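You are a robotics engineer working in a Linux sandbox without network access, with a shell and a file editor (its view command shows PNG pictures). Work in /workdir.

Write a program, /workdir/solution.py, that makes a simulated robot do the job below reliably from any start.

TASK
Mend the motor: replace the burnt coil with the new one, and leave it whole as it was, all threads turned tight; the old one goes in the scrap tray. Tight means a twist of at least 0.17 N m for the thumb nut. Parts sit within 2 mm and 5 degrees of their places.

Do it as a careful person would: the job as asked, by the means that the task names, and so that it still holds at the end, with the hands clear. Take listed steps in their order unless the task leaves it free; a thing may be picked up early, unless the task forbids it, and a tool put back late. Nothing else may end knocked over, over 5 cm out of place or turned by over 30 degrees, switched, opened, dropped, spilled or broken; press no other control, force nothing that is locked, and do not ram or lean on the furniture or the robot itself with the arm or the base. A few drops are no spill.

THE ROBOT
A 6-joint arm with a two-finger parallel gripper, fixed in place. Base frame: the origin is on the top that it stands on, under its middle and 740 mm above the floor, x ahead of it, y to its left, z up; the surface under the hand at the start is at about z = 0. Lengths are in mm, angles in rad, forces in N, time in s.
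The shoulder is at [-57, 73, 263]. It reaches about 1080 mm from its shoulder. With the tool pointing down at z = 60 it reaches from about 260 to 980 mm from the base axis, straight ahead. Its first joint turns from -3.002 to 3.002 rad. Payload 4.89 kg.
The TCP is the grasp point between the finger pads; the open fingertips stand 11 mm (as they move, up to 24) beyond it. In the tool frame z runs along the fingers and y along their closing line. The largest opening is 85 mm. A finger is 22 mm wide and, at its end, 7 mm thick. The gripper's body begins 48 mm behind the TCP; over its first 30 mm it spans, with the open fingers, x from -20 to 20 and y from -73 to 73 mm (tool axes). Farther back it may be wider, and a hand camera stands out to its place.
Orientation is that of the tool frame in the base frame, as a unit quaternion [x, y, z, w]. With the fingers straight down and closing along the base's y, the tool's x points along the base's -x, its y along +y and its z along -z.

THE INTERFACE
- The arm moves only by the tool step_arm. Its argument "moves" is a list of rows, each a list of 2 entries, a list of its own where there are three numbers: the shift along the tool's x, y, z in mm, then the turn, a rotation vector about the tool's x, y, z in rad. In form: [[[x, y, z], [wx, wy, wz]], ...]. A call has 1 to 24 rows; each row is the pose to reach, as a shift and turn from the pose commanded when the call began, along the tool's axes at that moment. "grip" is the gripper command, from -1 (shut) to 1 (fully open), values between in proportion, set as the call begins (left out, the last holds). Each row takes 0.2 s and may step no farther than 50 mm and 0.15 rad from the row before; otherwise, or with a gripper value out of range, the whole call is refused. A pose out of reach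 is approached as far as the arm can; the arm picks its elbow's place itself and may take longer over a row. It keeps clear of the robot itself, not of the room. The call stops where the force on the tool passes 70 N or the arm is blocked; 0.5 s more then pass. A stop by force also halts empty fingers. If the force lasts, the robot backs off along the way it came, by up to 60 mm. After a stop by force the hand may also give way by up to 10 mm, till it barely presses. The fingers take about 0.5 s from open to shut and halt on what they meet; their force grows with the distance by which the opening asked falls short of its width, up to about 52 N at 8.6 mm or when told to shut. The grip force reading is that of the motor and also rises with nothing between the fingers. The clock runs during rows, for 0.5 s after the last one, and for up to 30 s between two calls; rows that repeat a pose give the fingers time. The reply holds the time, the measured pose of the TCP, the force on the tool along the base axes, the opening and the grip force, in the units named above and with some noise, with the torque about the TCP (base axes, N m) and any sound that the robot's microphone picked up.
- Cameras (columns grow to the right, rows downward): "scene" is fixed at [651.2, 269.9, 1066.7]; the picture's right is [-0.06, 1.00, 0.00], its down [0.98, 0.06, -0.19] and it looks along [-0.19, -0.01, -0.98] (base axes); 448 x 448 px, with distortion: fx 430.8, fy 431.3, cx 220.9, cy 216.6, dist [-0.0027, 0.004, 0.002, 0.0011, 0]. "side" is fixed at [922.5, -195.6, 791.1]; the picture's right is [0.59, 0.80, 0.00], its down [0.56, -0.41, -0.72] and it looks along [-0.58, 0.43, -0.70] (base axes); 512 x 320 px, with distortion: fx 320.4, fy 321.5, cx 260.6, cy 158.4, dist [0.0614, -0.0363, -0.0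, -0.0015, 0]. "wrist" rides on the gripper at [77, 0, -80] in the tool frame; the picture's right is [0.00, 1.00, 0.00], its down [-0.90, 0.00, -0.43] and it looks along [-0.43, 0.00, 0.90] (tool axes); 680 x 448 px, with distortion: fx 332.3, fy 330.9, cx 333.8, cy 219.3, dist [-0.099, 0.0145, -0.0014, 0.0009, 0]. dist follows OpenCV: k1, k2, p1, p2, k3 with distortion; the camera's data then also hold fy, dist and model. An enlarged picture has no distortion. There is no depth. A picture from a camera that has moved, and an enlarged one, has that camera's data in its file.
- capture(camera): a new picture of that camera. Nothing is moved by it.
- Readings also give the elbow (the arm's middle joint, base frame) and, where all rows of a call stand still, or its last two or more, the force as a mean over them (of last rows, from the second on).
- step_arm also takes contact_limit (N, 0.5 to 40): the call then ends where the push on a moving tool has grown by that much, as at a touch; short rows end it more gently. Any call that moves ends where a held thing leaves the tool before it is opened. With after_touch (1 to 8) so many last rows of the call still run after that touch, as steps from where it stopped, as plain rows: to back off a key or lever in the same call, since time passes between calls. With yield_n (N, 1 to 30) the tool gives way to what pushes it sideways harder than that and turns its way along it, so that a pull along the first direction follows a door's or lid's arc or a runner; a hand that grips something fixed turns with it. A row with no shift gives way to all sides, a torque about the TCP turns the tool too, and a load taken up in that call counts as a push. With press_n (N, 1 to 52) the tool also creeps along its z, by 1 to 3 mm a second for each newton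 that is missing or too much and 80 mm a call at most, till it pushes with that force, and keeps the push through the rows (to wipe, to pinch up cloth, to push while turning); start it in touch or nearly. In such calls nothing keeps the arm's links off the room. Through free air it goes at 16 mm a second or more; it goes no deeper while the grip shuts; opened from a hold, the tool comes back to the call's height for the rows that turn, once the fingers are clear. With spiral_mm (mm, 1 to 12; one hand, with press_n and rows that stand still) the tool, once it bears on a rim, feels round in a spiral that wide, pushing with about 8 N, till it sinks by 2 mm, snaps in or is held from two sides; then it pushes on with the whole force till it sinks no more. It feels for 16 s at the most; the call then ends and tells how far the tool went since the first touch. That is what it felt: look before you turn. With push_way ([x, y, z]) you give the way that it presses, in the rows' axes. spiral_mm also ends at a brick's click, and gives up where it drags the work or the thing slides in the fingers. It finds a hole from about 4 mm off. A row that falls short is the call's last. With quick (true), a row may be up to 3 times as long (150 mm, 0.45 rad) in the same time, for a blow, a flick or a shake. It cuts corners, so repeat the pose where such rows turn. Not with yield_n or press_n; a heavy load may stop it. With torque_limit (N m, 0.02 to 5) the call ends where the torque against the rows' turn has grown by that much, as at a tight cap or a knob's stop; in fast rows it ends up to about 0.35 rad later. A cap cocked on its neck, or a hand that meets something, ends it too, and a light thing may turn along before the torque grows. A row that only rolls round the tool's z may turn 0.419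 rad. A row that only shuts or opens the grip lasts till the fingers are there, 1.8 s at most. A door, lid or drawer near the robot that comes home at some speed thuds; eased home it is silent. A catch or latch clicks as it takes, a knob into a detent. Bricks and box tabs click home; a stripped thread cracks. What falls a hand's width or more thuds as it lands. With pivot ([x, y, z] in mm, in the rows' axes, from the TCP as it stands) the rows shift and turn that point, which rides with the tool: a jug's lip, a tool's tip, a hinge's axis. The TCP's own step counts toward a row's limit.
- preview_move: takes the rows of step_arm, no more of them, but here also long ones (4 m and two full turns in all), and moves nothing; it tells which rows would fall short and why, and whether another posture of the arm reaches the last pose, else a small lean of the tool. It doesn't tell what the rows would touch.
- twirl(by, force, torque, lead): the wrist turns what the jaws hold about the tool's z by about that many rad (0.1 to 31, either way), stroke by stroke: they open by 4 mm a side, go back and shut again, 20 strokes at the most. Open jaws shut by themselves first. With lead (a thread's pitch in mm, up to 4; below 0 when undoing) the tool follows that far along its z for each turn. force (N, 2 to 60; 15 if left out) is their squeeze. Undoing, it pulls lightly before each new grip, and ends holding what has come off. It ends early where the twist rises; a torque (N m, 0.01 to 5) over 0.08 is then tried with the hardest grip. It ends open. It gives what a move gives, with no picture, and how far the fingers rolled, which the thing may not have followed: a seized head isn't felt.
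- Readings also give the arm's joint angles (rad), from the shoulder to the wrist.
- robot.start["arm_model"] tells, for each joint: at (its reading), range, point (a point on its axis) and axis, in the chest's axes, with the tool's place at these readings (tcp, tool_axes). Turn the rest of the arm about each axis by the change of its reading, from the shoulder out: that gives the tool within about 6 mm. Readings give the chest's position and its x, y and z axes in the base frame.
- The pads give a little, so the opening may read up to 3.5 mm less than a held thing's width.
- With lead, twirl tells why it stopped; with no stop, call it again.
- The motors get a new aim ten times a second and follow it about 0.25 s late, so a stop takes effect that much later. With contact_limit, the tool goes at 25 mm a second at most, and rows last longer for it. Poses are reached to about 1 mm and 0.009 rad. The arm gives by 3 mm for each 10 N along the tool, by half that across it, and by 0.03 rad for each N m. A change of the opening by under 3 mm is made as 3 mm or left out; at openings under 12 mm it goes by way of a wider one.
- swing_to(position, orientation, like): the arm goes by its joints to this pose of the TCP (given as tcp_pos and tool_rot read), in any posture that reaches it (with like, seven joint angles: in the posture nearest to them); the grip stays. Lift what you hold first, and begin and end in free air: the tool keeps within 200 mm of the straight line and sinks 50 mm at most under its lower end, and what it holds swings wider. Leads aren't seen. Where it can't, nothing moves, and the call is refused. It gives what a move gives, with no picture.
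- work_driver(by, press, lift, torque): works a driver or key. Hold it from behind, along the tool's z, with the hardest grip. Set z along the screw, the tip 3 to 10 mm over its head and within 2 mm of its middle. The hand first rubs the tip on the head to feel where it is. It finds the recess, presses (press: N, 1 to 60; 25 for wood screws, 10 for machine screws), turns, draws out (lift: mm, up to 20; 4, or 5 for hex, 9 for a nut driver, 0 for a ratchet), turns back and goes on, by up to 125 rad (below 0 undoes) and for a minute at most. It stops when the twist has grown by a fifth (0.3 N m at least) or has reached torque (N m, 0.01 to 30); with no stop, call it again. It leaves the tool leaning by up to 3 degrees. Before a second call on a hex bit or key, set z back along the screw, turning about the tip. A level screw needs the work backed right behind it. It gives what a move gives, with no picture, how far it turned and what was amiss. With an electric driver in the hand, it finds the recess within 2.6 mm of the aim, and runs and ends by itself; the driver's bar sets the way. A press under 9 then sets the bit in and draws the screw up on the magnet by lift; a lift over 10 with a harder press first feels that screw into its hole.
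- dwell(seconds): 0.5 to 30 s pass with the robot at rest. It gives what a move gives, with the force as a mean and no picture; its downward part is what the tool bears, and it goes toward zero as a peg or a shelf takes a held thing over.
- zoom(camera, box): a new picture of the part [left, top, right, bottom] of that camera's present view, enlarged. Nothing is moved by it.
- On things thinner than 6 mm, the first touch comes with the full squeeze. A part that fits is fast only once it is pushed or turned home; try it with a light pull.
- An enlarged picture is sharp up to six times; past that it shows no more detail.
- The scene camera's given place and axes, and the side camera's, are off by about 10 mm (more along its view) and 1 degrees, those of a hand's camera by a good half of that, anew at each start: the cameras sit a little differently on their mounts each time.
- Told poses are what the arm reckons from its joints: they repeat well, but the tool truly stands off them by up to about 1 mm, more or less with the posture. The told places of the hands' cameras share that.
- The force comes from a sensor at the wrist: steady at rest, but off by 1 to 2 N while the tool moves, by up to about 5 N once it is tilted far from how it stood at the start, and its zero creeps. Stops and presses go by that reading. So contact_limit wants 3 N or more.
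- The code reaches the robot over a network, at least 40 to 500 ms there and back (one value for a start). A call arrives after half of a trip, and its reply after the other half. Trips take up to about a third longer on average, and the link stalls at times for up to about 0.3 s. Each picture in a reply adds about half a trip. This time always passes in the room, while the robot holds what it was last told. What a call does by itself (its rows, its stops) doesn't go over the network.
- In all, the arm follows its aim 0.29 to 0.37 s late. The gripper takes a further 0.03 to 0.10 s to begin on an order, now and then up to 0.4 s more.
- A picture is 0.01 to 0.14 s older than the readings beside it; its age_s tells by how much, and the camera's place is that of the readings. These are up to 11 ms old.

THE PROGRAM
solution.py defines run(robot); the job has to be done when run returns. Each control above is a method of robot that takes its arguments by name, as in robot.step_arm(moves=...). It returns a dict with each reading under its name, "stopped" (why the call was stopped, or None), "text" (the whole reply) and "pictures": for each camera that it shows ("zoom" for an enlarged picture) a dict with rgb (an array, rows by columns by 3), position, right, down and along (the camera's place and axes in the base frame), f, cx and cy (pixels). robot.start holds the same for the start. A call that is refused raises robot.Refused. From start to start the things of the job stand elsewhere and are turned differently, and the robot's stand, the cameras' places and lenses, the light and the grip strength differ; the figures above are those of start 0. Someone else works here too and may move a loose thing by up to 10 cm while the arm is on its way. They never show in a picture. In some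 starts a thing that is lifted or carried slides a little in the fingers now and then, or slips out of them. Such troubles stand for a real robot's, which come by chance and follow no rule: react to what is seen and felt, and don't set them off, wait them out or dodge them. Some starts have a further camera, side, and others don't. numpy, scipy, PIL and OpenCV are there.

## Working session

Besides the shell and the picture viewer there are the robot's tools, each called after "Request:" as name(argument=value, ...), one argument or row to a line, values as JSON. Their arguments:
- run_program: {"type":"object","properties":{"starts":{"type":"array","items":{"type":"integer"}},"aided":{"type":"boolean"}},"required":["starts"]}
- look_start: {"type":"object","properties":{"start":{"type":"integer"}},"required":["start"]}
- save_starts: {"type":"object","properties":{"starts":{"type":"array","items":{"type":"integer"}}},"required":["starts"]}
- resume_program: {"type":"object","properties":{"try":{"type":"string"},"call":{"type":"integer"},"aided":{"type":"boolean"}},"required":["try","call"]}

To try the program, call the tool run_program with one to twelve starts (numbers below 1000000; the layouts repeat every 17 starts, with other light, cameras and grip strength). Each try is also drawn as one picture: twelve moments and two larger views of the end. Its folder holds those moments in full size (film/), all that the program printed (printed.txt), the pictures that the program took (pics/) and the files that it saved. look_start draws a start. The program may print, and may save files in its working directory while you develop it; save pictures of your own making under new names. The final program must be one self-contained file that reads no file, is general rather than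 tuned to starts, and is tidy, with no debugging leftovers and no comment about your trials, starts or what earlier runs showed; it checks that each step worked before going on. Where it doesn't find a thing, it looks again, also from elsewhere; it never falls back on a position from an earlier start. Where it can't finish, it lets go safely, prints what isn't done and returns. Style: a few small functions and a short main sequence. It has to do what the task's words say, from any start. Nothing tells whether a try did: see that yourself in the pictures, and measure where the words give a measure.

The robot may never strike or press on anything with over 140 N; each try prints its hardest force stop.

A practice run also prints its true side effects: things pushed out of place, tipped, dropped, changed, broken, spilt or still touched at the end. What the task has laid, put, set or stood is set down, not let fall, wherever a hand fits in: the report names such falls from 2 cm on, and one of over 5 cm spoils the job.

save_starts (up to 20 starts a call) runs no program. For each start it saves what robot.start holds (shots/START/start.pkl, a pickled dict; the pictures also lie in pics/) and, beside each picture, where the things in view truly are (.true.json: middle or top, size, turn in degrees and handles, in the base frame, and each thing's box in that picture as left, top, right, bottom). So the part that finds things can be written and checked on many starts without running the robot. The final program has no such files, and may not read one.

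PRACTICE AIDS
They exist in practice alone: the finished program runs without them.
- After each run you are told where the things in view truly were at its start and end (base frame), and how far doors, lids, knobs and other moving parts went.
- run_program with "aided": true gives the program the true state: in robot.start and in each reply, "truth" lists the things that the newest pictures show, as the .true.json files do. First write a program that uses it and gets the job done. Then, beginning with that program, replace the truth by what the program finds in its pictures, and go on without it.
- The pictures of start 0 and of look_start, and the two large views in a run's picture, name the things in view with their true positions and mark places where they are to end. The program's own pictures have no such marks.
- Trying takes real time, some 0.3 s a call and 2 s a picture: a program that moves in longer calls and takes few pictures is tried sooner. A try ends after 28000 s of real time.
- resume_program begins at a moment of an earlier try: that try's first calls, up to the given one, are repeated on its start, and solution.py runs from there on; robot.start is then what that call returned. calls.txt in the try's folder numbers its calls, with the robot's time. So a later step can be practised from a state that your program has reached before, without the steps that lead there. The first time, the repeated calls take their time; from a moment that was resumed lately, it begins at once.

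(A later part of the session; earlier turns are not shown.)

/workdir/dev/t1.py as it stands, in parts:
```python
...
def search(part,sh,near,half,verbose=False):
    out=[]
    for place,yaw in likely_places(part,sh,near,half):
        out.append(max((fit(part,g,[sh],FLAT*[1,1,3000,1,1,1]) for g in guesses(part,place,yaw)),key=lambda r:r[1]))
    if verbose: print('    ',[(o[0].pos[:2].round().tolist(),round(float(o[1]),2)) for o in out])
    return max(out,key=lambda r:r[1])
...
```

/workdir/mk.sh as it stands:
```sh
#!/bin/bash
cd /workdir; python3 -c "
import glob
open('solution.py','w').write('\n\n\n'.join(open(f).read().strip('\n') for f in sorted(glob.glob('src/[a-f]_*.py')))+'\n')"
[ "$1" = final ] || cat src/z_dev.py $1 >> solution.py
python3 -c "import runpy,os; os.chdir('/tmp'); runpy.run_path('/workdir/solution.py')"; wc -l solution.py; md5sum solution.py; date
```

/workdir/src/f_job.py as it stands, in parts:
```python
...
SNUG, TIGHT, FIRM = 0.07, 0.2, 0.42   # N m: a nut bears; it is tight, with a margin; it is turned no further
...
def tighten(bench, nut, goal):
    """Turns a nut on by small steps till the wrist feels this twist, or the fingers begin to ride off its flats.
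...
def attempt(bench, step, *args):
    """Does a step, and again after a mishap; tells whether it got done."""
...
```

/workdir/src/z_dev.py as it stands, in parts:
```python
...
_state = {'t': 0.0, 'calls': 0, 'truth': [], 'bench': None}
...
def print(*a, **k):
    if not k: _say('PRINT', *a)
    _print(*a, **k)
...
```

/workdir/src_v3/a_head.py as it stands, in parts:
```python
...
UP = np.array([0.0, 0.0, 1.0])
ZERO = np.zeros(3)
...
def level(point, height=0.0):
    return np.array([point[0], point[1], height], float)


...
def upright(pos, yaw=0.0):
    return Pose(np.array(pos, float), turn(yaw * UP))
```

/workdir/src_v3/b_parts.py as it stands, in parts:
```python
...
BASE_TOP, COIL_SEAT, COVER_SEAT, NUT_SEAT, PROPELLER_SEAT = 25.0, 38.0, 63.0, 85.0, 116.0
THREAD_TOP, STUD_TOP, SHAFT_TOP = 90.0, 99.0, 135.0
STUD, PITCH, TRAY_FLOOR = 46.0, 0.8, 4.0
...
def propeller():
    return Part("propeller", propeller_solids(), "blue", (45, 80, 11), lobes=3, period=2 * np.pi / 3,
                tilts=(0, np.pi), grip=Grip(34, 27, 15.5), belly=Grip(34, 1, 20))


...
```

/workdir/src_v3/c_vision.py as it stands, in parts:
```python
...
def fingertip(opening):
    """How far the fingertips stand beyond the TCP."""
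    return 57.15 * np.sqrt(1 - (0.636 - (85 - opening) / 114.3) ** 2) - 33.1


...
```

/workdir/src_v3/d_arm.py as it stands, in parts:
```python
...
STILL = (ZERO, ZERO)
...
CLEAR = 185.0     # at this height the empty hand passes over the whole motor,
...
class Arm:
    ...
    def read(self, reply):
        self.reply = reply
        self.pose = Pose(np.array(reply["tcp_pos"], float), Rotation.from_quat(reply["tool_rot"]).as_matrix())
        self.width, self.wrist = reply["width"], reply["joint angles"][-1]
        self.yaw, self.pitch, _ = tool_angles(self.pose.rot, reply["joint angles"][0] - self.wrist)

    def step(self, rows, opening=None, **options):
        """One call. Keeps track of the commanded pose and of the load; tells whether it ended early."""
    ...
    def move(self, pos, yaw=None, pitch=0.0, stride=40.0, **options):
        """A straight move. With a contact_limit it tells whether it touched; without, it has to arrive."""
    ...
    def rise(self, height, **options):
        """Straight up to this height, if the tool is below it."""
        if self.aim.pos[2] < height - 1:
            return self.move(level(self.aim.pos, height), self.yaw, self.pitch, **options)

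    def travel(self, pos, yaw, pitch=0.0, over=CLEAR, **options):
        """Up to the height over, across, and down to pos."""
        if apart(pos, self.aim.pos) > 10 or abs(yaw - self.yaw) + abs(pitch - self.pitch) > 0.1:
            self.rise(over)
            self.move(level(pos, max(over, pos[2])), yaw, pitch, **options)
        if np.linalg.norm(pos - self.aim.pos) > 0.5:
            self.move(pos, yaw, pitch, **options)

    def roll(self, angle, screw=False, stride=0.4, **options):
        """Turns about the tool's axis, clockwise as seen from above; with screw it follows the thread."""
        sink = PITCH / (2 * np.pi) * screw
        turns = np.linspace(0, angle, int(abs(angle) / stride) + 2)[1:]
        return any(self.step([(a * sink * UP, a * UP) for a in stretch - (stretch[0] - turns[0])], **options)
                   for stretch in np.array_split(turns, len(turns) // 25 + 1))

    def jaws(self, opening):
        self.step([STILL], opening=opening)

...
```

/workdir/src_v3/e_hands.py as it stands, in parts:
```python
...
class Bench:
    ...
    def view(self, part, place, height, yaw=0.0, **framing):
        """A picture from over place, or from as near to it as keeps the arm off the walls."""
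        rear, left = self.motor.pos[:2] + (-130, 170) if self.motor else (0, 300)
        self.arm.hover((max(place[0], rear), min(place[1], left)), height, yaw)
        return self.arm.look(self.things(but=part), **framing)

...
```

```bash
cd /workdir && sed -n '/STEP tighten_nuts/,/STEP fit_propeller/p' runs/052_start3/log.txt | cut -c1-170; cat src/b_parts.py | sed -n 1,174p
```

```text
 679.5 #344 STEP tighten_nuts
 680.9 #345    step 3 {} [396.4, 200.9, 184.7] j6 -0.007 F [-0.4, -0.2, 0.4] Tz -0.02 w 33.9  
 682.5 #346    step 4 {'grip': -0.25} [304.2, 201.0, 184.4] j6 0.257 F [0.1, -0.3, 0.7] Tz -0.02 w 31.4  
 683.7 #347    step 2 {'grip': -0.25} [304.0, 201.1, 145.1] j6 0.253 F [-0.2, -0.1, 0.9] Tz -0.01 w 31.4  
 686.7 #348    step 11 {'contact_limit': 5} [304.2, 201.1, 114.8] j6 0.253 F [0.4, 0.2, 1.3] Tz 0.0 w 31.4  
 714.4 #349   twirl {'by': 16, 'lead': 0.8, 'force': 25, 'torque': 0.07} [304.2, 200.4, 113.9] 4.259 the twist at the wrist rose to the torque asked for 
 715.5 #350    step 1 {'grip': -1.0} [304.2, 200.4, 114.0] j6 0.415 F [0.0, 0.1, 0.3] Tz 0.02 w 25.0  
 717.0 #351    step 3 {'torque_limit': 0.7} [304.2, 200.6, 114.1] j6 -0.389 F [-0.5, 0.2, 1.3] Tz 0.01 w 25.0  
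 718.1 #352    step 1 {'grip': -0.2} [304.2, 200.6, 114.0] j6 -0.387 F [-0.2, -0.2, 0.7] Tz -0.01 w 34.6  
 719.5 #353    step 3 {} [304.1, 200.3, 185.2] j6 -0.393 F [-0.1, 0.4, 0.1] Tz -0.03 w 34.6  
 721.5 #354    step 6 {'grip': -0.25} [396.8, 200.3, 185.1] j6 0.188 F [-0.9, 0.3, 0.3] Tz -0.01 w 31.7  
 722.7 #355    step 2 {'grip': -0.25} [395.7, 201.0, 145.5] j6 0.19 F [-0.6, 0.0, 0.6] Tz -0.01 w 31.7  
 725.9 #356    step 12 {'contact_limit': 5} [395.9, 201.1, 115.7] j6 0.19 F [0.0, -0.1, 0.4] Tz -0.01 w 31.4  
 752.1 #357   twirl {'by': 16, 'lead': 0.8, 'force': 25, 'torque': 0.07} [396.2, 200.2, 114.4] 3.718 the twist at the wrist rose to the torque asked for 
 753.3 #358    step 1 {'grip': -1.0} [396.2, 200.2, 114.5] j6 -0.112 F [-0.9, 0.2, 1.2] Tz 0.06 w 24.3  
 754.5 #359    step 2 {'torque_limit': 0.7} [396.2, 200.2, 114.5] j6 -0.611 F [-0.3, -0.9, 0.1] Tz 0.0 w 24.3  
 755.7 #360    step 1 {'grip': -0.2} [396.1, 200.2, 114.5] j6 -0.611 F [-0.2, -0.6, 0.3] Tz 0.01 w 33.9  
 757.1 #361    step 3 {} [395.9, 200.3, 185.1] j6 -0.611 F [-0.4, -0.2, -0.2] Tz -0.01 w 33.9  
 759.5 #362    step 8 {'grip': -0.25} [304.5, 200.1, 184.6] j6 0.25 F [0.6, -0.1, 1.1] Tz -0.02 w 31.4  
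 760.7 #363    step 2 {'grip': -0.25} [304.2, 200.8, 145.1] j6 0.251 F [-0.6, -0.2, 0.5] Tz -0.01 w 31.4  
 763.7 #364    step 11 {'contact_limit': 5} [304.1, 200.9, 115.6] j6 0.251 F [-0.2, -0.1, 0.7] Tz 0.01 w 31.4  
 764.9 #365    step 1 {'grip': -1.0} [304.2, 200.4, 115.9] j6 0.251 F [-0.1, -2.4, 1.0] Tz 0.0 w 25.0  
 766.1 #366    step 2 {} [304.2, 200.4, 115.9] j6 0.272 F [0.4, -0.1, 0.6] Tz 0.01 w 25.0  
 767.3 #367    step 2 {} [304.2, 200.4, 115.9] j6 0.3 F [0.3, -0.3, 1.0] Tz 0.02 w 25.0  
 768.5 #368    step 2 {} [304.2, 200.4, 115.9] j6 0.325 F [0.0, 0.4, 1.4] Tz 0.0 w 25.0  
 769.7 #369    step 2 {} [304.2, 200.4, 115.9] j6 0.351 F [0.4, -0.1, 0.9] Tz -0.01 w 25.0  
 770.9 #370    step 2 {} [304.2, 200.4, 115.9] j6 0.372 F [0.0, -0.2, 0.4] Tz 0.02 w 25.0  
 772.1 #371    step 2 {} [304.1, 200.4, 115.9] j6 0.4 F [-0.2, 0.6, 0.6] Tz -0.01 w 25.0  
 773.3 #372    step 2 {} [304.2, 200.4, 115.9] j6 0.424 F [0.5, 0.4, 0.7] Tz 0.0 w 25.0  
 774.5 #373    step 2 {} [304.2, 200.4, 115.9] j6 0.45 F [-1.2, 0.6, 1.3] Tz 0.01 w 25.0  
 775.7 #374    step 2 {} [304.2, 200.4, 115.9] j6 0.478 F [-0.6, 0.2, 1.5] Tz 0.02 w 25.0  
 776.9 #375    step 2 {} [304.2, 200.4, 115.9] j6 0.503 F [-0.4, 0.4, 1.1] Tz 0.03 w 25.0  
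 778.0 #376    step 2 {} [304.2, 200.4, 115.9] j6 0.522 F [-1.2, -1.7, 1.6] Tz -0.06 w 25.0  
 779.2 #377    step 2 {} [304.2, 200.3, 115.8] j6 0.55 F [1.5, 1.3, 0.3] Tz 0.06 w 25.0  
 780.4 #378    step 2 {} [304.2, 200.4, 115.8] j6 0.578 F [-1.6, -1.5, 3.5] Tz -0.09 w 25.0  
 781.6 #379    step 2 {} [304.2, 200.3, 115.8] j6 0.599 F [-0.3, -0.5, 0.5] Tz 0.08 w 25.0  
 782.8 #380    step 2 {} [304.2, 200.3, 115.8] j6 0.627 F [0.3, 0.2, 1.7] Tz 0.0 w 25.0  
 784.0 #381    step 2 {} [304.2, 200.3, 115.8] j6 0.648 F [-0.5, -0.5, 2.3] Tz -0.08 w 25.0  
 785.2 #382    step 2 {} [304.2, 200.3, 115.8] j6 0.674 F [-1.7, -0.8, 3.4] Tz -0.1 w 25.0  
 786.4 #383    step 2 {} [304.2, 200.3, 115.8] j6 0.7 F [0.0, -0.6, 0.8] Tz 0.17 w 25.0  
 787.6 #384    step 2 {} [304.2, 200.3, 115.7] j6 0.723 F [-0.9, -1.3, 2.3] Tz 0.12 w 25.0  
 788.8 #385    step 2 {} [304.2, 200.3, 115.7] j6 0.749 F [-0.1, -1.2, 0.4] Tz 0.2 w 25.0  
 790.0 #386    step 2 {} [304.2, 200.3, 115.7] j6 0.77 F [-1.3, -1.2, 2.3] Tz 0.08 w 25.0  
 791.1 #387    step 2 {} [304.2, 200.3, 115.7] j6 0.796 F [-1.0, -1.8, 1.6] Tz 0.03 w 25.0  
 792.3 #388    step 2 {} [304.2, 200.3, 115.6] j6 0.819 F [-0.5, -1.7, 0.7] Tz 0.14 w 25.0  
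 793.5 #389    step 2 {} [304.2, 200.3, 115.6] j6 0.841 F [-0.3, -1.0, 0.3] Tz 0.22 w 25.0  
 794.7 #390    step 2 {} [304.1, 200.3, 115.6] j6 0.864 F [-1.4, 0.0, 3.0] Tz 0.05 w 25.0  
 795.9 #391    step 2 {} [304.1, 200.3, 115.6] j6 0.888 F [-1.6, -1.0, 3.3] Tz 0.07 w 25.0  
 797.2 #392    step 2 {} [304.2, 200.2, 115.6] j6 0.916 F [-0.4, 0.0, 0.7] Tz 0.12 w 25.0  
 798.4 #393    step 2 {} [304.2, 200.3, 115.5] j6 0.939 F [-0.2, -0.2, 0.2] Tz 0.18 w 25.0  
 799.7 #394    step 2 {} [304.1, 200.3, 115.5] j6 0.965 F [-0.3, 0.8, 0.8] Tz 0.11 w 25.0  
 800.9 #395    step 2 {} [304.3, 200.2, 115.5] j6 0.991 F [-1.5, -2.0, 0.1] Tz 0.1 w 24.3  
 802.0 #396    step 2 {} [304.0, 200.3, 115.5] j6 1.023 F [0.6, -2.6, 0.6] Tz 0.08 w 24.3  
 803.2 #397    step 2 {} [304.2, 200.2, 115.4] j6 1.051 F [-2.7, -2.8, 2.3] Tz -0.03 w 24.3  
 804.4 #398    step 2 {} [304.3, 200.1, 115.4] j6 1.068 F [-1.3, -0.5, 1.0] Tz 0.01 w 24.0  
 805.6 #399    step 2 {} [304.3, 200.1, 115.4] j6 1.096 F [-0.6, 0.0, 0.6] Tz -0.02 w 24.0  
 806.8 #400    step 2 {} [304.3, 200.2, 115.4] j6 1.119 F [-0.4, 0.5, 1.9] Tz -0.18 w 24.0  
 808.0 #401    step 2 {} [304.3, 200.1, 115.4] j6 1.152 F [-2.1, -2.2, 0.5] Tz -0.15 w 23.7  
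 809.2 #402    step 2 {} [304.1, 200.3, 115.4] j6 1.178 F [-0.9, -4.0, 3.0] Tz -0.08 w 23.0  
 810.4 #403    step 2 {} [304.2, 200.2, 115.4] j6 1.196 F [-3.2, -3.1, 1.5] Tz 0.06 w 23.0  
 811.6 #404    step 2 {} [304.0, 200.2, 115.4] j6 1.215 F [-1.9, -0.8, 2.0] Tz 0.2 w 23.0  
 812.8 #405    step 2 {} [304.0, 200.2, 115.4] j6 1.239 F [-3.0, -2.5, 0.5] Tz 0.18 w 23.0  
 813.9 #406    step 2 {} [304.1, 200.2, 115.4] j6 1.265 F [-4.5, -2.7, 2.6] Tz 0.29 w 23.0  
 815.1 #407    step 2 {} [304.0, 200.2, 115.4] j6 1.29 F [-3.7, -2.9, 1.6] Tz 0.29 w 23.0  
 816.3 #408    step 2 {} [304.1, 200.3, 115.3] j6 1.311 F [-2.9, -2.2, 0.5] Tz 0.36 w 23.0  
 817.5 #409    step 2 {} [304.0, 200.2, 115.3] j6 1.337 F [-0.1, -0.5, 0.6] Tz 0.27 w 23.0  
 818.7 #410    step 1 {'grip': -0.2} [304.9, 200.5, 115.2] j6 1.347 F [-0.7, 0.0, 0.3] Tz -0.01 w 33.9  
 818.7 #410  tighten 304.0 0.14 [0.19 1.09] j6 1.347
 820.1 #411    step 3 {} [303.8, 200.0, 185.0] j6 1.346 F [0.2, -0.2, -0.1] Tz -0.01 w 33.9  
 822.9 #412    step 10 {'grip': -0.25} [396.7, 200.1, 185.2] j6 0.19 F [-0.9, -0.7, 0.1] Tz -0.02 w 31.4  
 824.1 #413    step 2 {'grip': -0.25} [395.8, 200.7, 145.4] j6 0.194 F [-0.6, -0.2, -0.1] Tz 0.0 w 31.4  
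 827.3 #414    step 12 {'contact_limit': 5} [396.7, 201.0, 114.9] j6 0.187 F [-0.7, -0.3, 0.4] Tz 0.0 w 31.4  
 828.5 #415    step 1 {'grip': -1.0} [396.6, 200.1, 115.1] j6 0.187 F [-1.0, -2.7, 1.8] Tz 0.02 w 24.3  
 829.7 #416    step 2 {} [396.6, 200.1, 115.1] j6 0.215 F [-0.1, -0.6, 0.6] Tz 0.01 w 24.3  
 830.9 #417    step 2 {} [396.5, 200.0, 115.1] j6 0.241 F [-0.4, -0.2, 1.0] Tz -0.02 w 24.0  
 832.0 #418    step 2 {} [396.5, 200.0, 115.1] j6 0.262 F [-0.3, -0.6, 0.5] Tz -0.09 w 24.0  
 833.2 #419    step 2 {} [396.5, 200.0, 115.1] j6 0.29 F [0.0, -0.9, 1.3] Tz -0.05 w 23.0  
 834.4 #420    step 2 {} [396.5, 200.0, 115.1] j6 0.307 F [0.0, -0.2, 1.2] Tz 0.03 w 23.0  
 835.6 #421    step 2 {} [396.5, 200.0, 115.0] j6 0.335 F [-0.6, -0.1, 1.4] Tz 0.07 w 23.0  
 836.8 #422    step 2 {} [396.5, 200.0, 115.0] j6 0.361 F [-0.6, -1.0, 2.4] Tz -0.1 w 23.0  
 838.0 #423    step 2 {} [396.4, 200.0, 115.0] j6 0.387 F [-0.1, 0.0, 0.5] Tz 0.08 w 23.0  
 839.2 #424    step 2 {} [396.4, 200.0, 115.0] j6 0.415 F [-0.4, -0.6, 1.1] Tz 0.01 w 23.0  
 840.4 #425    step 2 {} [396.4, 200.0, 115.0] j6 0.44 F [-0.4, -0.9, 2.0] Tz -0.03 w 23.0  
 841.5 #426    step 2 {} [396.4, 200.0, 115.0] j6 0.461 F [-0.6, -0.4, 2.1] Tz 0.01 w 23.0  
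 843.6 #427    step 2 {} [396.4, 199.9, 115.0] j6 0.49 F [-0.6, -1.2, 0.4] Tz -0.03 w 23.0  
 844.8 #428    step 2 {} [396.4, 199.9, 115.0] j6 0.515 F [0.9, 0.7, 0.5] Tz 0.14 w 23.0  
 846.0 #429    step 2 {} [396.3, 199.9, 115.0] j6 0.536 F [0.9, 1.1, 0.4] Tz 0.11 w 23.0  
 847.2 #430    step 2 {} [396.3, 199.9, 115.0] j6 0.56 F [1.0, 0.3, 0.3] Tz 0.13 w 23.0  
 848.4 #431    step 2 {} [396.3, 199.9, 115.1] j6 0.585 F [-1.1, -0.8, 0.1] Tz 0.1 w 23.0  
 849.6 #432    step 2 {} [396.3, 199.9, 115.1] j6 0.609 F [0.3, -0.3, 0.6] Tz 0.14 w 23.0  
 850.8 #433    step 2 {} [396.3, 199.9, 115.1] j6 0.635 F [1.9, -2.8, 0.7] Tz 0.09 w 23.0  
 852.1 #434    step 2 {} [396.3, 199.9, 115.1] j6 0.661 F [0.2, -0.1, 0.7] Tz -0.03 w 23.0  
 853.3 #435    step 2 {} [396.3, 199.9, 115.1] j6 0.684 F [0.0, 0.5, 0.6] Tz 0.13 w 23.0  
 854.5 #436    step 2 {} [396.3, 199.9, 115.1] j6 0.71 F [-0.1, 0.4, 0.7] Tz 0.2 w 23.0  
 855.7 #437    step 2 {} [396.3, 199.9, 115.1] j6 0.733 F [0.5, 0.2, 0.0] Tz 0.1 w 23.0  
 856.9 #438    step 2 {} [396.3, 199.9, 115.1] j6 0.759 F [-0.2, -0.9, 0.1] Tz 0.23 w 23.0  
 858.0 #439    step 2 {} [396.3, 199.9, 115.1] j6 0.784 F [1.0, 0.2, 1.1] Tz 0.23 w 23.0  
 859.2 #440    step 2 {} [396.3, 199.9, 115.1] j6 0.805 F [-2.6, -2.8, 1.2] Tz 0.26 w 23.0  
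 862.2 #441    step 1 {'grip': -0.2} [396.4, 199.9, 113.9] j6 0.813 F [-0.3, -0.2, 1.0] Tz 0.01 w 33.9  
 862.2 #441  tighten 396.0 0.14 [0.15 0.62] j6 0.813
 863.6 #442    step 3 {} [396.6, 200.4, 185.6] j6 0.824 F [-0.4, -0.1, -0.6] Tz -0.02 w 33.9  
 865.1 #443    step 4 {'grip': -0.25} [304.3, 201.6, 185.4] j6 0.562 F [0.5, -0.3, 0.5] Tz 0.0 w 31.4  
 866.4 #444    step 2 {'grip': -0.25} [303.8, 201.3, 145.7] j6 0.562 F [-0.1, -0.3, 0.7] Tz 0.0 w 31.4  
 869.5 #445    step 12 {'contact_limit': 5} [304.7, 201.8, 115.3] j6 0.562 F [-0.2, -0.3, 0.5] Tz 0.01 w 31.4  
 870.8 #446    step 1 {'grip': -1.0} [304.3, 200.1, 115.5] j6 0.553 F [-1.3, -5.5, 1.0] Tz 0.09 w 23.0  
 871.9 #447    step 2 {} [304.3, 200.2, 115.4] j6 0.569 F [-1.2, -5.5, 3.0] Tz 0.33 w 23.0  
 873.1 #448    step 2 {} [304.3, 200.1, 115.4] j6 0.592 F [-0.1, -5.2, 1.0] Tz 0.51 w 23.0  
 874.3 #449    step 2 {} [304.3, 200.1, 115.4] j6 0.618 F [-0.7, -5.7, 1.6] Tz 0.45 w 23.0  
 875.5 #450    step 2 {} [304.3, 200.1, 115.4] j6 0.639 F [-1.8, -5.2, 3.7] Tz 0.35 w 23.0  
 876.7 #451    step 2 {} [304.3, 200.1, 115.4] j6 0.665 F [-2.0, -5.3, 3.9] Tz 0.32 w 23.0  
 878.3 #452    step 1 {'grip': -0.2} [304.3, 200.1, 115.3] j6 0.665 F [0.0, 0.3, 0.7] Tz -0.02 w 34.6  
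 878.3 #452  tighten 304.0 0.2 [0.38 0.11] j6 0.665
 879.7 #453    step 3 {} [304.0, 201.2, 185.3] j6 0.677 F [0.5, 0.0, -0.2] Tz -0.02 w 34.6  
 881.7 #454    step 6 {'grip': -0.25} [396.7, 200.9, 185.1] j6 0.019 F [-0.4, -0.1, 0.6] Tz 0.02 w 31.4  
 882.9 #455    step 2 {'grip': -0.25} [396.4, 200.9, 145.6] j6 0.026 F [-0.4, -0.2, 1.0] Tz 0.01 w 31.4  
 886.1 #456    step 12 {'contact_limit': 5} [396.8, 201.1, 115.4] j6 0.026 F [-0.1, -0.3, 0.5] Tz 0.01 w 31.4  
 887.3 #457    step 1 {'grip': -1.0} [396.8, 200.5, 115.5] j6 0.024 F [-0.2, -3.5, 1.7] Tz -0.05 w 23.0  
 888.5 #458    step 2 {} [396.9, 200.4, 115.5] j6 0.042 F [1.3, -3.8, 0.5] Tz 0.16 w 23.0  
 889.6 #459    step 2 {} [396.9, 200.4, 115.5] j6 0.063 F [1.7, -3.7, 1.2] Tz 0.19 w 23.0  
 890.8 #460    step 2 {} [396.9, 200.4, 115.5] j6 0.091 F [1.8, -3.4, 0.6] Tz 0.34 w 23.0  
 892.0 #461    step 2 {} [396.9, 200.4, 115.5] j6 0.112 F [0.2, -3.9, 1.9] Tz 0.18 w 23.0  
 893.2 #462    step 2 {} [396.9, 200.4, 115.5] j6 0.141 F [2.1, -3.2, 0.2] Tz 0.35 w 23.0  
 894.4 #463    step 1 {'grip': -0.2} [396.4, 201.1, 115.4] j6 0.148 F [0.3, -0.2, 0.1] Tz 0.0 w 33.9  
 894.4 #463  tighten 396.0 0.2 [0.23 0.12] j6 0.148
 896.0 #464    step 3 {} [396.1, 201.1, 184.7] j6 0.155 F [0.2, 0.3, -0.1] Tz -0.02 w 33.9  
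 897.6 #465    step 4 {'grip': -0.25} [304.5, 200.7, 184.8] j6 -0.117 F [0.5, 0.0, -0.4] Tz -0.01 w 31.4  
 898.8 #466    step 2 {'grip': -0.25} [304.2, 201.7, 145.5] j6 -0.113 F [-0.1, -0.2, 0.7] Tz 0.0 w 31.4  
 902.0 #467    step 12 {'contact_limit': 5} [304.1, 201.7, 115.7] j6 -0.113 F [-0.4, 0.4, 0.5] Tz 0.0 w 31.4  
 903.2 #468    step 1 {'grip': -1.0} [304.6, 200.4, 115.9] j6 -0.122 F [1.1, -2.7, 0.7] Tz 0.26 w 23.0  
 904.4 #469    step 2 {} [304.6, 200.4, 115.9] j6 -0.108 F [0.8, -3.8, 2.0] Tz 0.25 w 23.0  
 905.6 #470    step 2 {} [304.6, 200.4, 115.9] j6 -0.082 F [2.1, -3.0, 0.5] Tz 0.58 w 23.0  
 906.8 #471    step 2 {} [304.7, 200.4, 115.9] j6 -0.059 F [0.4, -3.2, 1.9] Tz 0.4 w 23.7  
 908.0 #472    step 2 {} [304.7, 200.4, 115.9] j6 -0.035 F [0.7, -3.0, 1.8] Tz 0.41 w 23.7  
 909.1 #473    step 2 {} [304.7, 200.4, 115.9] j6 -0.009 F [2.2, -2.8, 0.1] Tz 0.62 w 23.7  
 910.8 #474    step 1 {'grip': -0.2} [304.7, 200.4, 115.8] j6 -0.007 F [-0.3, 0.4, 0.4] Tz -0.01 w 34.6  
 910.8 #474  tighten 304.0 0.42 [0.45 0.03] j6 -0.007
 912.2 #475    step 3 {} [303.9, 201.2, 184.9] j6 -0.003 F [0.4, -0.1, -0.1] Tz 0.0 w 34.6  
 913.8 #476    step 4 {'grip': -0.25} [396.5, 199.8, 184.8] j6 0.15 F [-0.1, -0.3, 0.2] Tz 0.0 w 31.4  
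 915.0 #477    step 2 {'grip': -0.25} [395.8, 200.5, 144.5] j6 0.152 F [-0.4, 0.1, 1.2] Tz 0.01 w 31.4  
 918.0 #478    step 11 {'contact_limit': 5} [396.1, 200.7, 115.2] j6 0.143 F [-0.1, -0.2, 0.8] Tz 0.0 w 31.4  
 919.1 #479    step 1 {'grip': -1.0} [396.2, 200.2, 115.4] j6 0.141 F [1.0, -2.5, 0.9] Tz 0.23 w 23.0  
 920.3 #480    step 2 {} [396.2, 200.2, 115.4] j6 0.161 F [0.5, -0.4, 0.8] Tz 0.42 w 23.0  
 921.5 #481    step 2 {} [396.2, 200.2, 115.4] j6 0.187 F [-0.2, -2.1, 0.6] Tz 0.29 w 23.0  
 922.7 #482    step 2 {} [396.2, 200.2, 115.4] j6 0.215 F [-0.5, -0.7, 2.5] Tz 0.2 w 23.0  
 923.9 #483    step 2 {} [396.2, 200.2, 115.3] j6 0.236 F [1.1, -0.4, 0.5] Tz 0.46 w 23.0  
 925.1 #484    step 2 {} [396.2, 200.2, 115.3] j6 0.264 F [-0.3, -0.6, 1.4] Tz 0.21 w 23.0  
 926.3 #485    step 2 {} [396.2, 200.2, 115.3] j6 0.283 F [1.1, 0.4, 0.9] Tz 0.44 w 23.0  
 927.5 #486    step 2 {} [396.2, 200.2, 115.3] j6 0.309 F [1.3, -0.2, 1.1] Tz 0.49 w 23.7  
 928.7 #487    step 1 {'grip': -0.2} [396.1, 200.2, 115.2] j6 0.319 F [0.5, 0.2, 0.7] Tz -0.01 w 34.6  
 928.7 #487  tighten 396.0 0.42 [0.36 0.14] j6 0.319
 928.7 #487 STEP fit_propeller
# ---------------------------------------------------------------- the parts

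# The motor: where its parts' feet sit and where they first meet it on their way down.
BASE_TOP, COIL_SEAT, COVER_SEAT, NUT_SEAT, PROPELLER_SEAT = 25.0, 38.0, 63.0, 85.0, 116.0
THREAD_TOP, STUD_TOP, SHAFT_TOP = 90.0, 99.0, 135.0
STUD, PITCH, TRAY_FLOOR = 46.0, 0.8, 4.0

# A tint is a measure of colour that is high on a surface and low around it.
TINTS = {"blue": lambda rgb: rgb @ [-1, 0, 1],
         "red": lambda rgb: rgb @ [1, -2, 1],
         "copper": lambda rgb: rgb @ [1, -1, 0],
         "brass": lambda rgb: rgb @ [-0.6, 1.6, -1] / (rgb.mean(-1) + 0.2),
         "light": lambda rgb: rgb.min(-1),
         "dark": lambda rgb: rgb.min(-1) - 2 * rgb.max(-1)}


class Solid:
    """A convex piece of a part. Without a tint, any edge may be its outline."""

    def __init__(self, points, tint=None):
        self.points, self.tint = np.asarray(points, float), tint
        self.planes = np.unique(ConvexHull(self.points).equations.round(3), axis=0)

    def entry(self, eye, points):
        """How far along the way from the eye to each point its ray enters; inf where it misses."""
        rate = (points - eye) @ self.planes[:, :3].T + 1e-9
        reach = -(self.planes[:, :3] @ eye + self.planes[:, 3] + 0.3) / rate
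        near = np.where(rate < 0, reach, 0).max(-1)
        return np.where(near < np.where(rate > 0, reach, np.inf).min(-1), near, np.inf)

    def gap(self, points):
        """About how far the nearest of the points is from it; below 0 inside."""
        return (points @ self.planes[:, :3].T + self.planes[:, 3]).max(1).min()


def prism(outline, low, high):
    return np.array([(x, y, z) for x, y in outline for z in (low, high)], float)


def cylinder(radius, low, high, middle=ZERO):
    return prism([radius * heading(a)[:2] for a in np.arange(32) * np.pi / 16], low, high) + middle


def box(x, y, z):
    return prism([(a, b) for a in x for b in y], *z)


def propeller_solids():
    outline = [(16, -8.5), (50, -25.5), (70, -28.3), (77, -26.3), (82, -22), (88, -3), (88, 2),
               (80, 20), (76, 25), (71, 28), (65, 28.8), (41, 22), (16, 8.5)]
    blade = prism(outline, -0.7, 0.7) @ turn([0.28, 0, 0]).T + 11.3 * UP
    hub = np.vstack([cylinder(17, 0, 32), cylinder(14, 0, 36)])
    return [Solid(hub, "blue")] + [Solid(blade @ turn(k * 2 * np.pi / 3 * UP).T, "blue") for k in range(3)]


def nut_solids():
    holes = [Solid(cylinder(2.7, z, z + 0.1), "dark") for z in (-0.1, 16)]
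    rims = [Solid(cylinder(radius, z, z + 0.1)) for radius, z in ((6.5, 0), (12.3, 5), (12.3, 15.9))]
    return [Solid(cylinder(12.3, 5, 16), "brass"), Solid(cylinder(6.5, 0, 5), "brass"), *holes, *rims]


def vent_solids():
    return [Solid(cylinder(2.6, 22, 22.1, 21 * heading((2 * k + 1) * np.pi / 6)), "dark") for k in range(6)]


def cover_solids():
    ears = [Solid(box(x, (-12, 12), (19, 22))) for x in ((-57.5, -31), (31, 57.5))]
    holes = [Solid(cylinder(3.3, 18.9, 19, (x, 0, 0)), "dark") for x in (-STUD, STUD)]
    rims = [Solid(cylinder(radius, -0.1, 0)) for radius in (33, 30)]
    body = [Solid(cylinder(33, 0, 22)), Solid(cylinder(11, 22, 35)), Solid(cylinder(4.2, 35, 35.1), "dark")]
    return vent_solids() + ears + holes + rims + body


class Grip(NamedTuple):
    width: float   # the part's diameter where the fingers take it,
    waist: float   # the height of that place over its foot,
    depth: float   # and how far behind it the TCP stays

    @property
    def height(self):
        return self.waist + self.depth


@dataclass(eq=False)
class Part:
    name: str
    solids: list
    tint: str                 # it is sought by this tint,
    band: tuple               # between these two radii at this height,
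    lobes: int = 0            # all the way round or in so many lobes
    period: float = 0.0       # the turn after which it looks the same; 0 for a round part
    tilts: tuple = (0.0,)     # the tilts at which it rests on a level top
    grip: Grip = None         # how it is taken from above
    belly: Grip = None        # and how when it has fallen over
    home: Pose = None         # its pose in the motor
    pose: Pose = None         # where it was last known to be
    mounted: bool = False

    def __post_init__(self):
        self.corners = np.vstack([ZERO] + [solid.points for solid in self.solids])
        self.size = np.linalg.norm(self.corners[:, :2], axis=1).max()
        self.height = self.corners[:, 2].max()

    def middle(self, pose):
        return pose(self.height / 2 * UP)

    def lowest(self, pose):
        return pose(self.corners)[:, 2].min()

    def as_before(self, pose):
        """Of the poses that look like this one, the one that is least turned from the last known."""
        if not (self.period and self.pose):
            return pose
        turned = (self.pose.inverse() @ pose).yaw
        return pose @ upright(ZERO, wrap(turned, self.period) - turned)

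    def resting(self, rot, place):
        """Its pose with this attitude, its middle over place and its lowest point at place's height."""
        turned = self.corners @ rot.T
        return Pose(place - level(rot[:, 2] * self.height / 2, turned[:, 2].min()), rot)


def propeller():
    return Part("propeller", propeller_solids(), "blue", (45, 80, 11), lobes=3, period=2 * np.pi / 3,
                tilts=(0, np.pi), grip=Grip(34, 27, 15.5), belly=Grip(34, 1, 20))


def thumb_nut():
    return Part("thumb nut", nut_solids(), "brass", (0, 12, 13), tilts=(0, np.pi, np.pi / 2, 0.71),
                grip=Grip(24, 10.5, 19.8), belly=Grip(24, 10.5, 19.8))


def cover():
    return Part("cover", cover_solids(), "light", (0, 32, 25), period=np.pi, tilts=(0, np.pi, np.pi / 2),
                grip=Grip(22, 28.5, 19.5), belly=Grip(66, 7, 10))


def coil(name, core, winding, band):
    solids = [Solid(cylinder(29, 8, 32), core), *(Solid(cylinder(23.8, z, z + 7), winding) for z in (1, 32))]
    return Part(name, solids, winding, band, tilts=(0, np.pi / 2), grip=Grip(48, 36, 18.4), belly=Grip(58, 20, 10))


def new_coil():
    return coil("new coil", None, "copper", (18, 24, 39))


def burnt_coil():
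    return coil("burnt coil", "dark", "dark", (0, 27, 32))


def scrap_tray():
    corners = [cylinder(12, 0, 25, np.array([x, y, 0])) for x in (-63, 63) for y in (-48, 48)]
    return Part("scrap tray", [Solid(np.vstack(corners), "red")], "red", (30, 66, 12), period=np.pi)


def shut_cover():
    """The cover as it looks with both nuts on it."""
    nuts = [Solid(nut_solids()[0].points + [x, 0, NUT_SEAT - COVER_SEAT], "brass") for x in (-STUD, STUD)]
    return Part("motor", vent_solids() + nuts, "light", (0, 32, 25))


def motor_solids():
    """What stays of the motor when it is taken apart: base, housing, rotor, shaft and studs."""
    return [Solid(box((-75, 75), (-50, 50), (0, BASE_TOP))), Solid(cylinder(33, BASE_TOP, 52)),
            Solid(box((-58, 58), (-12, 12), (BASE_TOP, 52))), Solid(cylinder(16, 52, 72)),
            Solid(cylinder(4, 72, SHAFT_TOP)),
            *(Solid(cylinder(3, 52, STUD_TOP, np.array([x, 0, 0]))) for x in (-STUD, STUD))]


def backdrop_solids():
    """The room behind the motor that the leaflet and the wall take up."""
    return [Solid(np.vstack([box((-900, 900), (250, 900), (-9, 0)), box((-900, 900), (340, 900), (300, 900))]))]
```

```bash
cd /workdir && cat > dev/mkres.py <<'E'
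import sys, pickle, re, numpy as np
# usage: mkres.py dir:call ...  -> prints a table for the resume base
rows = []
for a in sys.argv[1:]:
    d, c = a.split(':'); c = int(c)
    shots = pickle.load(open(f'/workdir/runs/{d}/shots.pkl', 'rb'))
    log = open(f'/workdir/runs/{d}/log.txt').read().split('\n')
    t = float([l for l in log if f' #{c} ' in l][0].split()[0])
    calib = [l for l in log if ' calib ' in l][-1]
    m = [float(x) for x in re.search(r'\[(.*?)\]', calib).group(1).split()]
    yaw = float(re.search(r'yaw (\S+)', calib).group(1))
    prop = [l for l in log if 'examine propeller [' in l and int(l.split('#')[1].split()[0]) > c][0]
    p = [float(x) for x in re.search(r'\[(.*?)\]', prop).group(1).split()]; py = float(re.search(r'yaw (\S+)', prop).group(1))
    rows.append((t, m[:2], yaw, shots[-1]['mount'].round(5).tolist(), p, py))
print('_TABLE =', rows)
E
cat > dev/rbase.py <<'E'


_state['limit'] = 6000
def _things(bench):
    arm = bench.arm
    arm.rise(CLEAR); arm.roll(-arm.wrist); bench.view(bench.cover, bench.motor.pos, 230)
    for nut in bench.nuts:
        for t in _state['truth']:
            if t['name'] == 'thumb nut' and abs(t['centre'][0] - nut.home.pos[0]) < 10:
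                nut.true_yaw = t['yaw']; nut.pose = upright(nut.home.pos, np.radians(t['yaw'] + 22.5))
    return ' '.join('%s %s:%s/%s' % (t['name'][-5:], t['centre'], t['yaw'], t['tilt']) for t in _state['truth'] if t['name'] in ('thumb nut', 'motor cover', 'new coil', 'motor rotor'))
def _probe(bench, label, order=1):
    print('PROBE', label, ' '.join('%.2f/%.2f' % tighten(bench, nut, FIRM) for nut in bench.nuts[::order]))
def _restore(bench):
    t, m, yaw, mount, p, py = min(_TABLE, key=lambda r: abs(r[0] - bench.arm.robot.start['t']))
    bench.arm.mount[:] = mount
    motor = bench.motor = upright(np.array([*m, 0.0]), np.radians(yaw))
    for part, seat in {bench.cover: COVER_SEAT * UP, bench.new_coil: COIL_SEAT * UP, bench.propeller: PROPELLER_SEAT * UP,
                       bench.nuts[0]: (-STUD, 0, NUT_SEAT), bench.nuts[1]: (STUD, 0, NUT_SEAT)}.items(): part.home = motor @ upright(seat)
    for part in (bench.cover, bench.new_coil, *bench.nuts): part.pose, part.mounted = part.home, True
    bench.propeller.pose = upright(p, np.radians(py))
    print('before', _things(bench))
def plan(bench): return [('r', _restore), ('x', _experiment)]
_run2 = run
def run(robot):
    robot.start = dict(robot.capture(camera='wrist'), **{k: v for k, v in robot.start.items() if k != 'pictures'})
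    _run2(robot)
E
python3 dev/mkres.py 052_start3:487 052_start7:470 052_start12:481 > dev/table52.py; cat dev/table52.py
cat dev/rbase.py dev/table52.py > dev/x13.py; cat >> dev/x13.py <<'E'
def _experiment(bench):
    for _ in range(4): bench.arm.robot.dwell(seconds=30)
    print('after dwell', _things(bench))
    _probe(bench, 'dwell')
    _probe(bench, 'again')
    attempt(bench, fit_propeller)
    attempt(bench, remove, bench.propeller)
    print('after prop', _things(bench))
    _probe(bench, 'prop')
    _probe(bench, 'again')
    print('end', _things(bench))
E
./mk.sh dev/x13.py
```

```text
_TABLE = [(928.7, [350.33, 200.74], -0.0, [-1.63656, -0.41557, 9.58856, 0.00428, -0.00051, 0.0046], [386.1, 17.04, 0.11], -29.5), (876.5, [449.76, 99.53], -0.2, [2.63265, -3.09303, 2.63144, 0.00343, -0.00522, 0.00575], [469.92, -86.73, 0.03], -30.3), (959.7, [450.66, 250.28], -0.1, [3.01825, -1.95871, -3.81695, 0.00106, -0.00574, -0.00877], [470.86, 65.0, 0.0], -30.1)]
1362 solution.py
86d5b002f1735d7377af07663a619198  solution.py
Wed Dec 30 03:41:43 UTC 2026
```

Request:
resume_program(
  try="052_start3",
  call=487,
  aided=true,
)

```text
start 3: the program ran to its end; ended at 1289 s after 171 calls; force stops 0; side effects: none; picture: runs/053_start3/film.png
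truly, at the start (base frame, mm): new coil middle [528.0, 122.0, 20.0], turned -177.0 degrees; motor cover middle [350.0, 200.0, 81.0], turned 0.0 degrees; thumb nut middle [304.0, 200.0, 93.0], turned 0.0 degrees; thumb nut middle [396.0, 200.0, 93.0], turned 0.0 degrees; fan propeller middle [349.0, 214.0, 134.0], turned 0.0 degrees; burnt coil middle [350.0, 200.0, 58.0], turned 0.0 degrees; motor scrap top [701.0, 248.0, 4.0], turned -13.0 degrees; fan motor leaflet middle [350.0, 522.0, 133.0], turned -8.0 degrees; rotor stand middle [540.0, 310.0, 8.0], turned 0.0 degrees
truly, at the end (base frame, mm): motor rotor middle [350.0, 200.0, 86.0], turned 0.0 degrees; new coil middle [350.0, 201.0, 58.0], turned -177.0 degrees; motor cover middle [350.0, 200.0, 80.0], turned 0.0 degrees; thumb nut middle [304.0, 200.0, 93.0], turned -33.0 degrees; thumb nut middle [396.0, 200.0, 93.0], turned 169.0 degrees; fan propeller middle [392.0, 26.0, 18.0], turned 30.0 degrees; burnt coil middle [700.0, 249.0, 24.0], turned 3.0 degrees; motor scrap top [701.0, 248.0, 4.0], turned -13.0 degrees; rotor stand middle [540.0, 310.0, 8.0], turned 0.0 degrees; fan motor leaflet middle [350.0, 522.0, 133.0], turned -8.0 degrees; pivot block middle [210.0, -120.0, 15.0], turned -14.0 degrees; scrap tray middle [701.0, 248.0, 13.0], turned -13.0 degrees
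before rotor [350.0, 200.0, 86.0]:0.0/0  coil [350.0, 201.0, 58.0]:-177.0/0 cover [350.0, 200.0, 81.0]:0.0/0 b nut [304.0, 200.0, 93.0]:-5.0/0 b nut [396.0, 200.0, 93.0]:-162.0/0
after dwell rotor [350.0, 200.0, 86.0]:0.0/0  coil [350.0, 201.0, 58.0]:-177.0/0 cover [350.0, 200.0, 81.0]:0.0/0 b nut [304.0, 200.0, 93.0]:-5.0/0 b nut [396.0, 200.0, 93.0]:-162.0/0
PROBE dwell 0.47/0.04 0.42/0.11
PROBE again 0.43/0.06 0.52/0.11
after prop rotor [350.0, 200.0, 86.0]:0.0/0  coil [350.0, 201.0, 58.0]:-177.0/0 cover [350.0, 200.0, 80.0]:0.0/0 b nut [304.0, 200.0, 93.0]:-10.0/0 b nut [396.0, 200.0, 93.0]:-172.0/0
PROBE prop 0.38/0.34 0.35/0.26
PROBE again 0.40/0.03 0.45/0.08
end rotor [350.0, 200.0, 86.0]:0.0/0  coil [350.0, 201.0, 58.0]:-177.0/0 cover [350.0, 200.0, 80.0]:0.0/0 b nut [304.0, 200.0, 93.0]:-33.0/0 b nut [396.0, 200.0, 93.0]:169.0/0
The motor is mended.
```

Request:
resume_program(
  try="052_start7",
  call=470,
  aided=true,
)

```text
start 7: the program ran to its end; ended at 1270 s after 209 calls; force stops 0; side effects: none; picture: runs/054_start7/film.png
truly, at the start (base frame, mm): new coil middle [532.0, 238.0, 20.0], turned 112.0 degrees; motor cover middle [450.0, 100.0, 81.0], turned 0.0 degrees; thumb nut middle [404.0, 100.0, 93.0], turned 0.0 degrees; thumb nut middle [496.0, 100.0, 93.0], turned 0.0 degrees; fan propeller middle [449.0, 114.0, 134.0], turned 0.0 degrees; burnt coil middle [450.0, 100.0, 58.0], turned 0.0 degrees; motor scrap top [752.0, 57.0, 4.0], turned -7.0 degrees; fan motor leaflet middle [452.0, 401.0, 133.0], turned -3.0 degrees
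truly, at the end (base frame, mm): motor rotor middle [450.0, 100.0, 86.0], turned 0.0 degrees; new coil middle [450.0, 100.0, 58.0], turned -158.0 degrees; motor cover middle [450.0, 100.0, 81.0], turned 0.0 degrees; thumb nut middle [404.0, 100.0, 93.0], turned -149.0 degrees; thumb nut middle [496.0, 100.0, 93.0], turned 166.0 degrees; fan propeller middle [467.0, -79.0, 18.0], turned 30.0 degrees; burnt coil middle [753.0, 57.0, 24.0], turned 0.0 degrees; motor scrap top [752.0, 57.0, 4.0], turned -7.0 degrees; rotor stand middle [640.0, 210.0, 8.0], turned 0.0 degrees; fan motor leaflet middle [452.0, 401.0, 133.0], turned -3.0 degrees; scrap tray middle [752.0, 57.0, 13.0], turned -7.0 degrees; pivot block middle [310.0, -220.0, 15.0], turned -14.0 degrees
before rotor [450.0, 100.0, 86.0]:0.0/0  coil [450.0, 100.0, 58.0]:-158.0/0 cover [450.0, 100.0, 81.0]:0.0/0 b nut [404.0, 100.0, 93.0]:-113.0/0 b nut [496.0, 100.0, 93.0]:-160.0/0
after dwell rotor [450.0, 100.0, 86.0]:0.0/0  coil [450.0, 100.0, 58.0]:-158.0/0 cover [450.0, 100.0, 81.0]:0.0/0 b nut [404.0, 100.0, 93.0]:-113.0/0 b nut [496.0, 100.0, 93.0]:-160.0/0
PROBE dwell 0.55/0.04 0.44/0.13
PROBE again 0.46/0.03 0.42/0.08
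Trouble: the propeller slipped out of the fingers.
after prop rotor [450.0, 100.0, 86.0]:0.0/0  coil [450.0, 100.0, 58.0]:-158.0/0 cover [450.0, 100.0, 81.0]:0.0/0 b nut [404.0, 100.0, 93.0]:-118.0/0 b nut [496.0, 100.0, 93.0]:-175.0/0
PROBE prop 0.45/0.31 0.43/0.26
PROBE again 0.48/0.16 0.48/0.03
end rotor [450.0, 100.0, 86.0]:0.0/0  coil [450.0, 100.0, 58.0]:-158.0/0 cover [450.0, 100.0, 81.0]:0.0/0 b nut [404.0, 100.0, 93.0]:-149.0/0 b nut [496.0, 100.0, 93.0]:166.0/0
The motor is mended.
```

Request:
resume_program(
  try="052_start12",
  call=481,
  aided=true,
)

```text
start 12: the program ran to its end; ended at 1480 s after 221 calls; force stops 0; side effects: none; picture: runs/055_start12/film.png
truly, at the start (base frame, mm): new coil middle [625.0, 271.0, 20.0], turned 59.0 degrees; motor cover middle [450.0, 250.0, 81.0], turned 0.0 degrees; thumb nut middle [404.0, 250.0, 93.0], turned 0.0 degrees; thumb nut middle [496.0, 250.0, 93.0], turned 0.0 degrees; fan propeller middle [449.0, 264.0, 134.0], turned 0.0 degrees; burnt coil middle [450.0, 250.0, 58.0], turned 0.0 degrees; motor scrap top [833.0, 241.0, 4.0], turned 37.0 degrees
truly, at the end (base frame, mm): motor rotor middle [450.0, 250.0, 86.0], turned 4.0 degrees; new coil middle [450.0, 250.0, 58.0], turned 59.0 degrees; motor cover middle [450.0, 250.0, 81.0], turned 0.0 degrees; thumb nut middle [404.0, 250.0, 93.0], turned -157.0 degrees; thumb nut middle [496.0, 250.0, 93.0], turned -154.0 degrees; fan propeller middle [467.0, 72.0, 18.0], turned 30.0 degrees; burnt coil middle [834.0, 242.0, 24.0], turned 0.0 degrees; motor scrap top [833.0, 241.0, 4.0], turned 37.0 degrees; rotor stand middle [640.0, 360.0, 8.0], turned 0.0 degrees; fan motor leaflet middle [564.0, 566.0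, 133.0], turned 6.0 degrees; pivot block middle [310.0, -70.0, 15.0], turned -14.0 degrees; scrap tray middle [833.0, 241.0, 13.0], turned 37.0 degrees
before rotor [450.0, 250.0, 86.0]:0.0/0  coil [450.0, 250.0, 58.0]:59.0/0 cover [450.0, 250.0, 81.0]:0.0/0 b nut [404.0, 250.0, 93.0]:-127.0/0 b nut [496.0, 250.0, 93.0]:-126.0/0
after dwell rotor [450.0, 250.0, 86.0]:0.0/0  coil [450.0, 250.0, 58.0]:59.0/0 cover [450.0, 250.0, 81.0]:0.0/0 b nut [404.0, 250.0, 93.0]:-127.0/0 b nut [496.0, 250.0, 93.0]:-126.0/0
PROBE dwell 0.45/0.04 0.46/0.06
PROBE again 0.46/0.05 0.49/0.04
Trouble: the propeller does not go into its place.
after prop rotor [450.0, 250.0, 86.0]:4.0/0  coil [450.0, 250.0, 58.0]:59.0/0 cover [450.0, 250.0, 81.0]:0.0/0 b nut [404.0, 250.0, 93.0]:-131.0/0 b nut [496.0, 250.0, 93.0]:-131.0/0
PROBE prop 0.44/0.26 0.43/0.18
PROBE again 0.45/0.14 0.43/0.15
end rotor [450.0, 250.0, 86.0]:4.0/0  coil [450.0, 250.0, 58.0]:59.0/0 cover [450.0, 250.0, 81.0]:0.0/0 b nut [404.0, 250.0, 93.0]:-157.0/0 b nut [496.0, 250.0, 93.0]:-154.0/0
The motor is mended.
```

```bash
cd /workdir && cat dev/rbase.py dev/table52.py > dev/x14.py; cat >> dev/x14.py <<'E'
def _press(bench, force, off=ZERO):
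    arm = bench.arm; top = level(bench.motor.pos + off, SHAFT_TOP + fingertip(0))
    arm.travel(top + 12 * UP, 0.0, opening=0)
    arm.move(top - 3 * UP, stride=1.5, contact_limit=4)
    for f in (25, force): arm.step([STILL] * 8, press_n=f)
    print('pressed', arm.reply['ft_force'], arm.pose.pos)
    arm.rise(CLEAR); arm.jaws(34)
def _pull(bench, force):
    arm = bench.arm; pos = level(bench.motor.pos, SHAFT_TOP - 18 + 20)
    arm.travel(pos + 40 * UP, 0.0, opening=20); arm.move(pos, stride=3, contact_limit=5)
    arm.jaws(0); arm.move(pos + 15 * UP, stride=1, contact_limit=force)
    print('pulled', arm.reply['ft_force'], arm.pose.pos, arm.width)
    arm.move(pos, stride=3); arm.jaws(34); arm.rise(CLEAR)
def _experiment(bench):
    _press(bench, 38)
    _probe(bench, 'press')
    _pull(bench, 25)
    _probe(bench, 'pull')
    _press(bench, 52)
    _probe(bench, 'press')
    _pull(bench, 25)
    _probe(bench, 'pull')
    print('end', _things(bench))
E
./mk.sh dev/x14.py
```

```text
1374 solution.py
ff217a3de716a0e473db512f6a389d9c  solution.py
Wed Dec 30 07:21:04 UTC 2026
```

Request:
resume_program(
  try="052_start12",
  call=481,
  aided=true,
)

```text
start 12: the program ran to its end; ended at 1165 s after 129 calls; force stops 0; side effects: none; picture: runs/056_start12/film.png
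truly, at the start (base frame, mm): new coil middle [625.0, 271.0, 20.0], turned 59.0 degrees; motor cover middle [450.0, 250.0, 81.0], turned 0.0 degrees; thumb nut middle [404.0, 250.0, 93.0], turned 0.0 degrees; thumb nut middle [496.0, 250.0, 93.0], turned 0.0 degrees; fan propeller middle [449.0, 264.0, 134.0], turned 0.0 degrees; burnt coil middle [450.0, 250.0, 58.0], turned 0.0 degrees; motor scrap top [833.0, 241.0, 4.0], turned 37.0 degrees
truly, at the end (base frame, mm): motor rotor middle [450.0, 250.0, 86.0], turned 0.0 degrees; new coil middle [450.0, 250.0, 58.0], turned 59.0 degrees; motor cover middle [450.0, 250.0, 81.0], turned 0.0 degrees; thumb nut middle [404.0, 250.0, 93.0], turned -136.0 degrees; thumb nut middle [496.0, 250.0, 93.0], turned -136.0 degrees; fan propeller middle [468.0, 79.0, 18.0], turned 0.0 degrees; burnt coil middle [834.0, 242.0, 24.0], turned 0.0 degrees; motor scrap top [833.0, 241.0, 4.0], turned 37.0 degrees; rotor stand middle [640.0, 360.0, 8.0], turned 0.0 degrees; fan motor leaflet middle [564.0, 566.0, 133.0], turned 6.0 degrees; pivot block middle [310.0, -70.0, 15.0], turned -14.0 degrees; scrap tray middle [833.0, 241.0, 13.0], turned 37.0 degrees
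before rotor [450.0, 250.0, 86.0]:0.0/0  coil [450.0, 250.0, 58.0]:59.0/0 cover [450.0, 250.0, 81.0]:0.0/0 b nut [404.0, 250.0, 93.0]:-127.0/0 b nut [496.0, 250.0, 93.0]:-126.0/0
pressed [-8.6, -3.5, 39.1] [451.6 250.3 159. ]
PROBE press 0.48/0.03 0.51/0.06
pulled [-0.8, -0.6, -1.7] [451.1 250.4 138.1] 8.0
PROBE pull 0.47/0.06 0.54/0.03
pressed [-11.4, -2.0, 51.7] [452.3 250.8 159.2]
PROBE press 0.52/0.01 0.53/0.04
pulled [-1.0, -0.7, -2.0] [450.3 250.4 138.2] 8.0
PROBE pull 0.44/0.06 0.49/0.03
end rotor [450.0, 250.0, 86.0]:0.0/0  coil [450.0, 250.0, 58.0]:59.0/0 cover [450.0, 250.0, 81.0]:0.0/0 b nut [404.0, 250.0, 93.0]:-136.0/0 b nut [496.0, 250.0, 93.0]:-136.0/0
The motor is mended.
```

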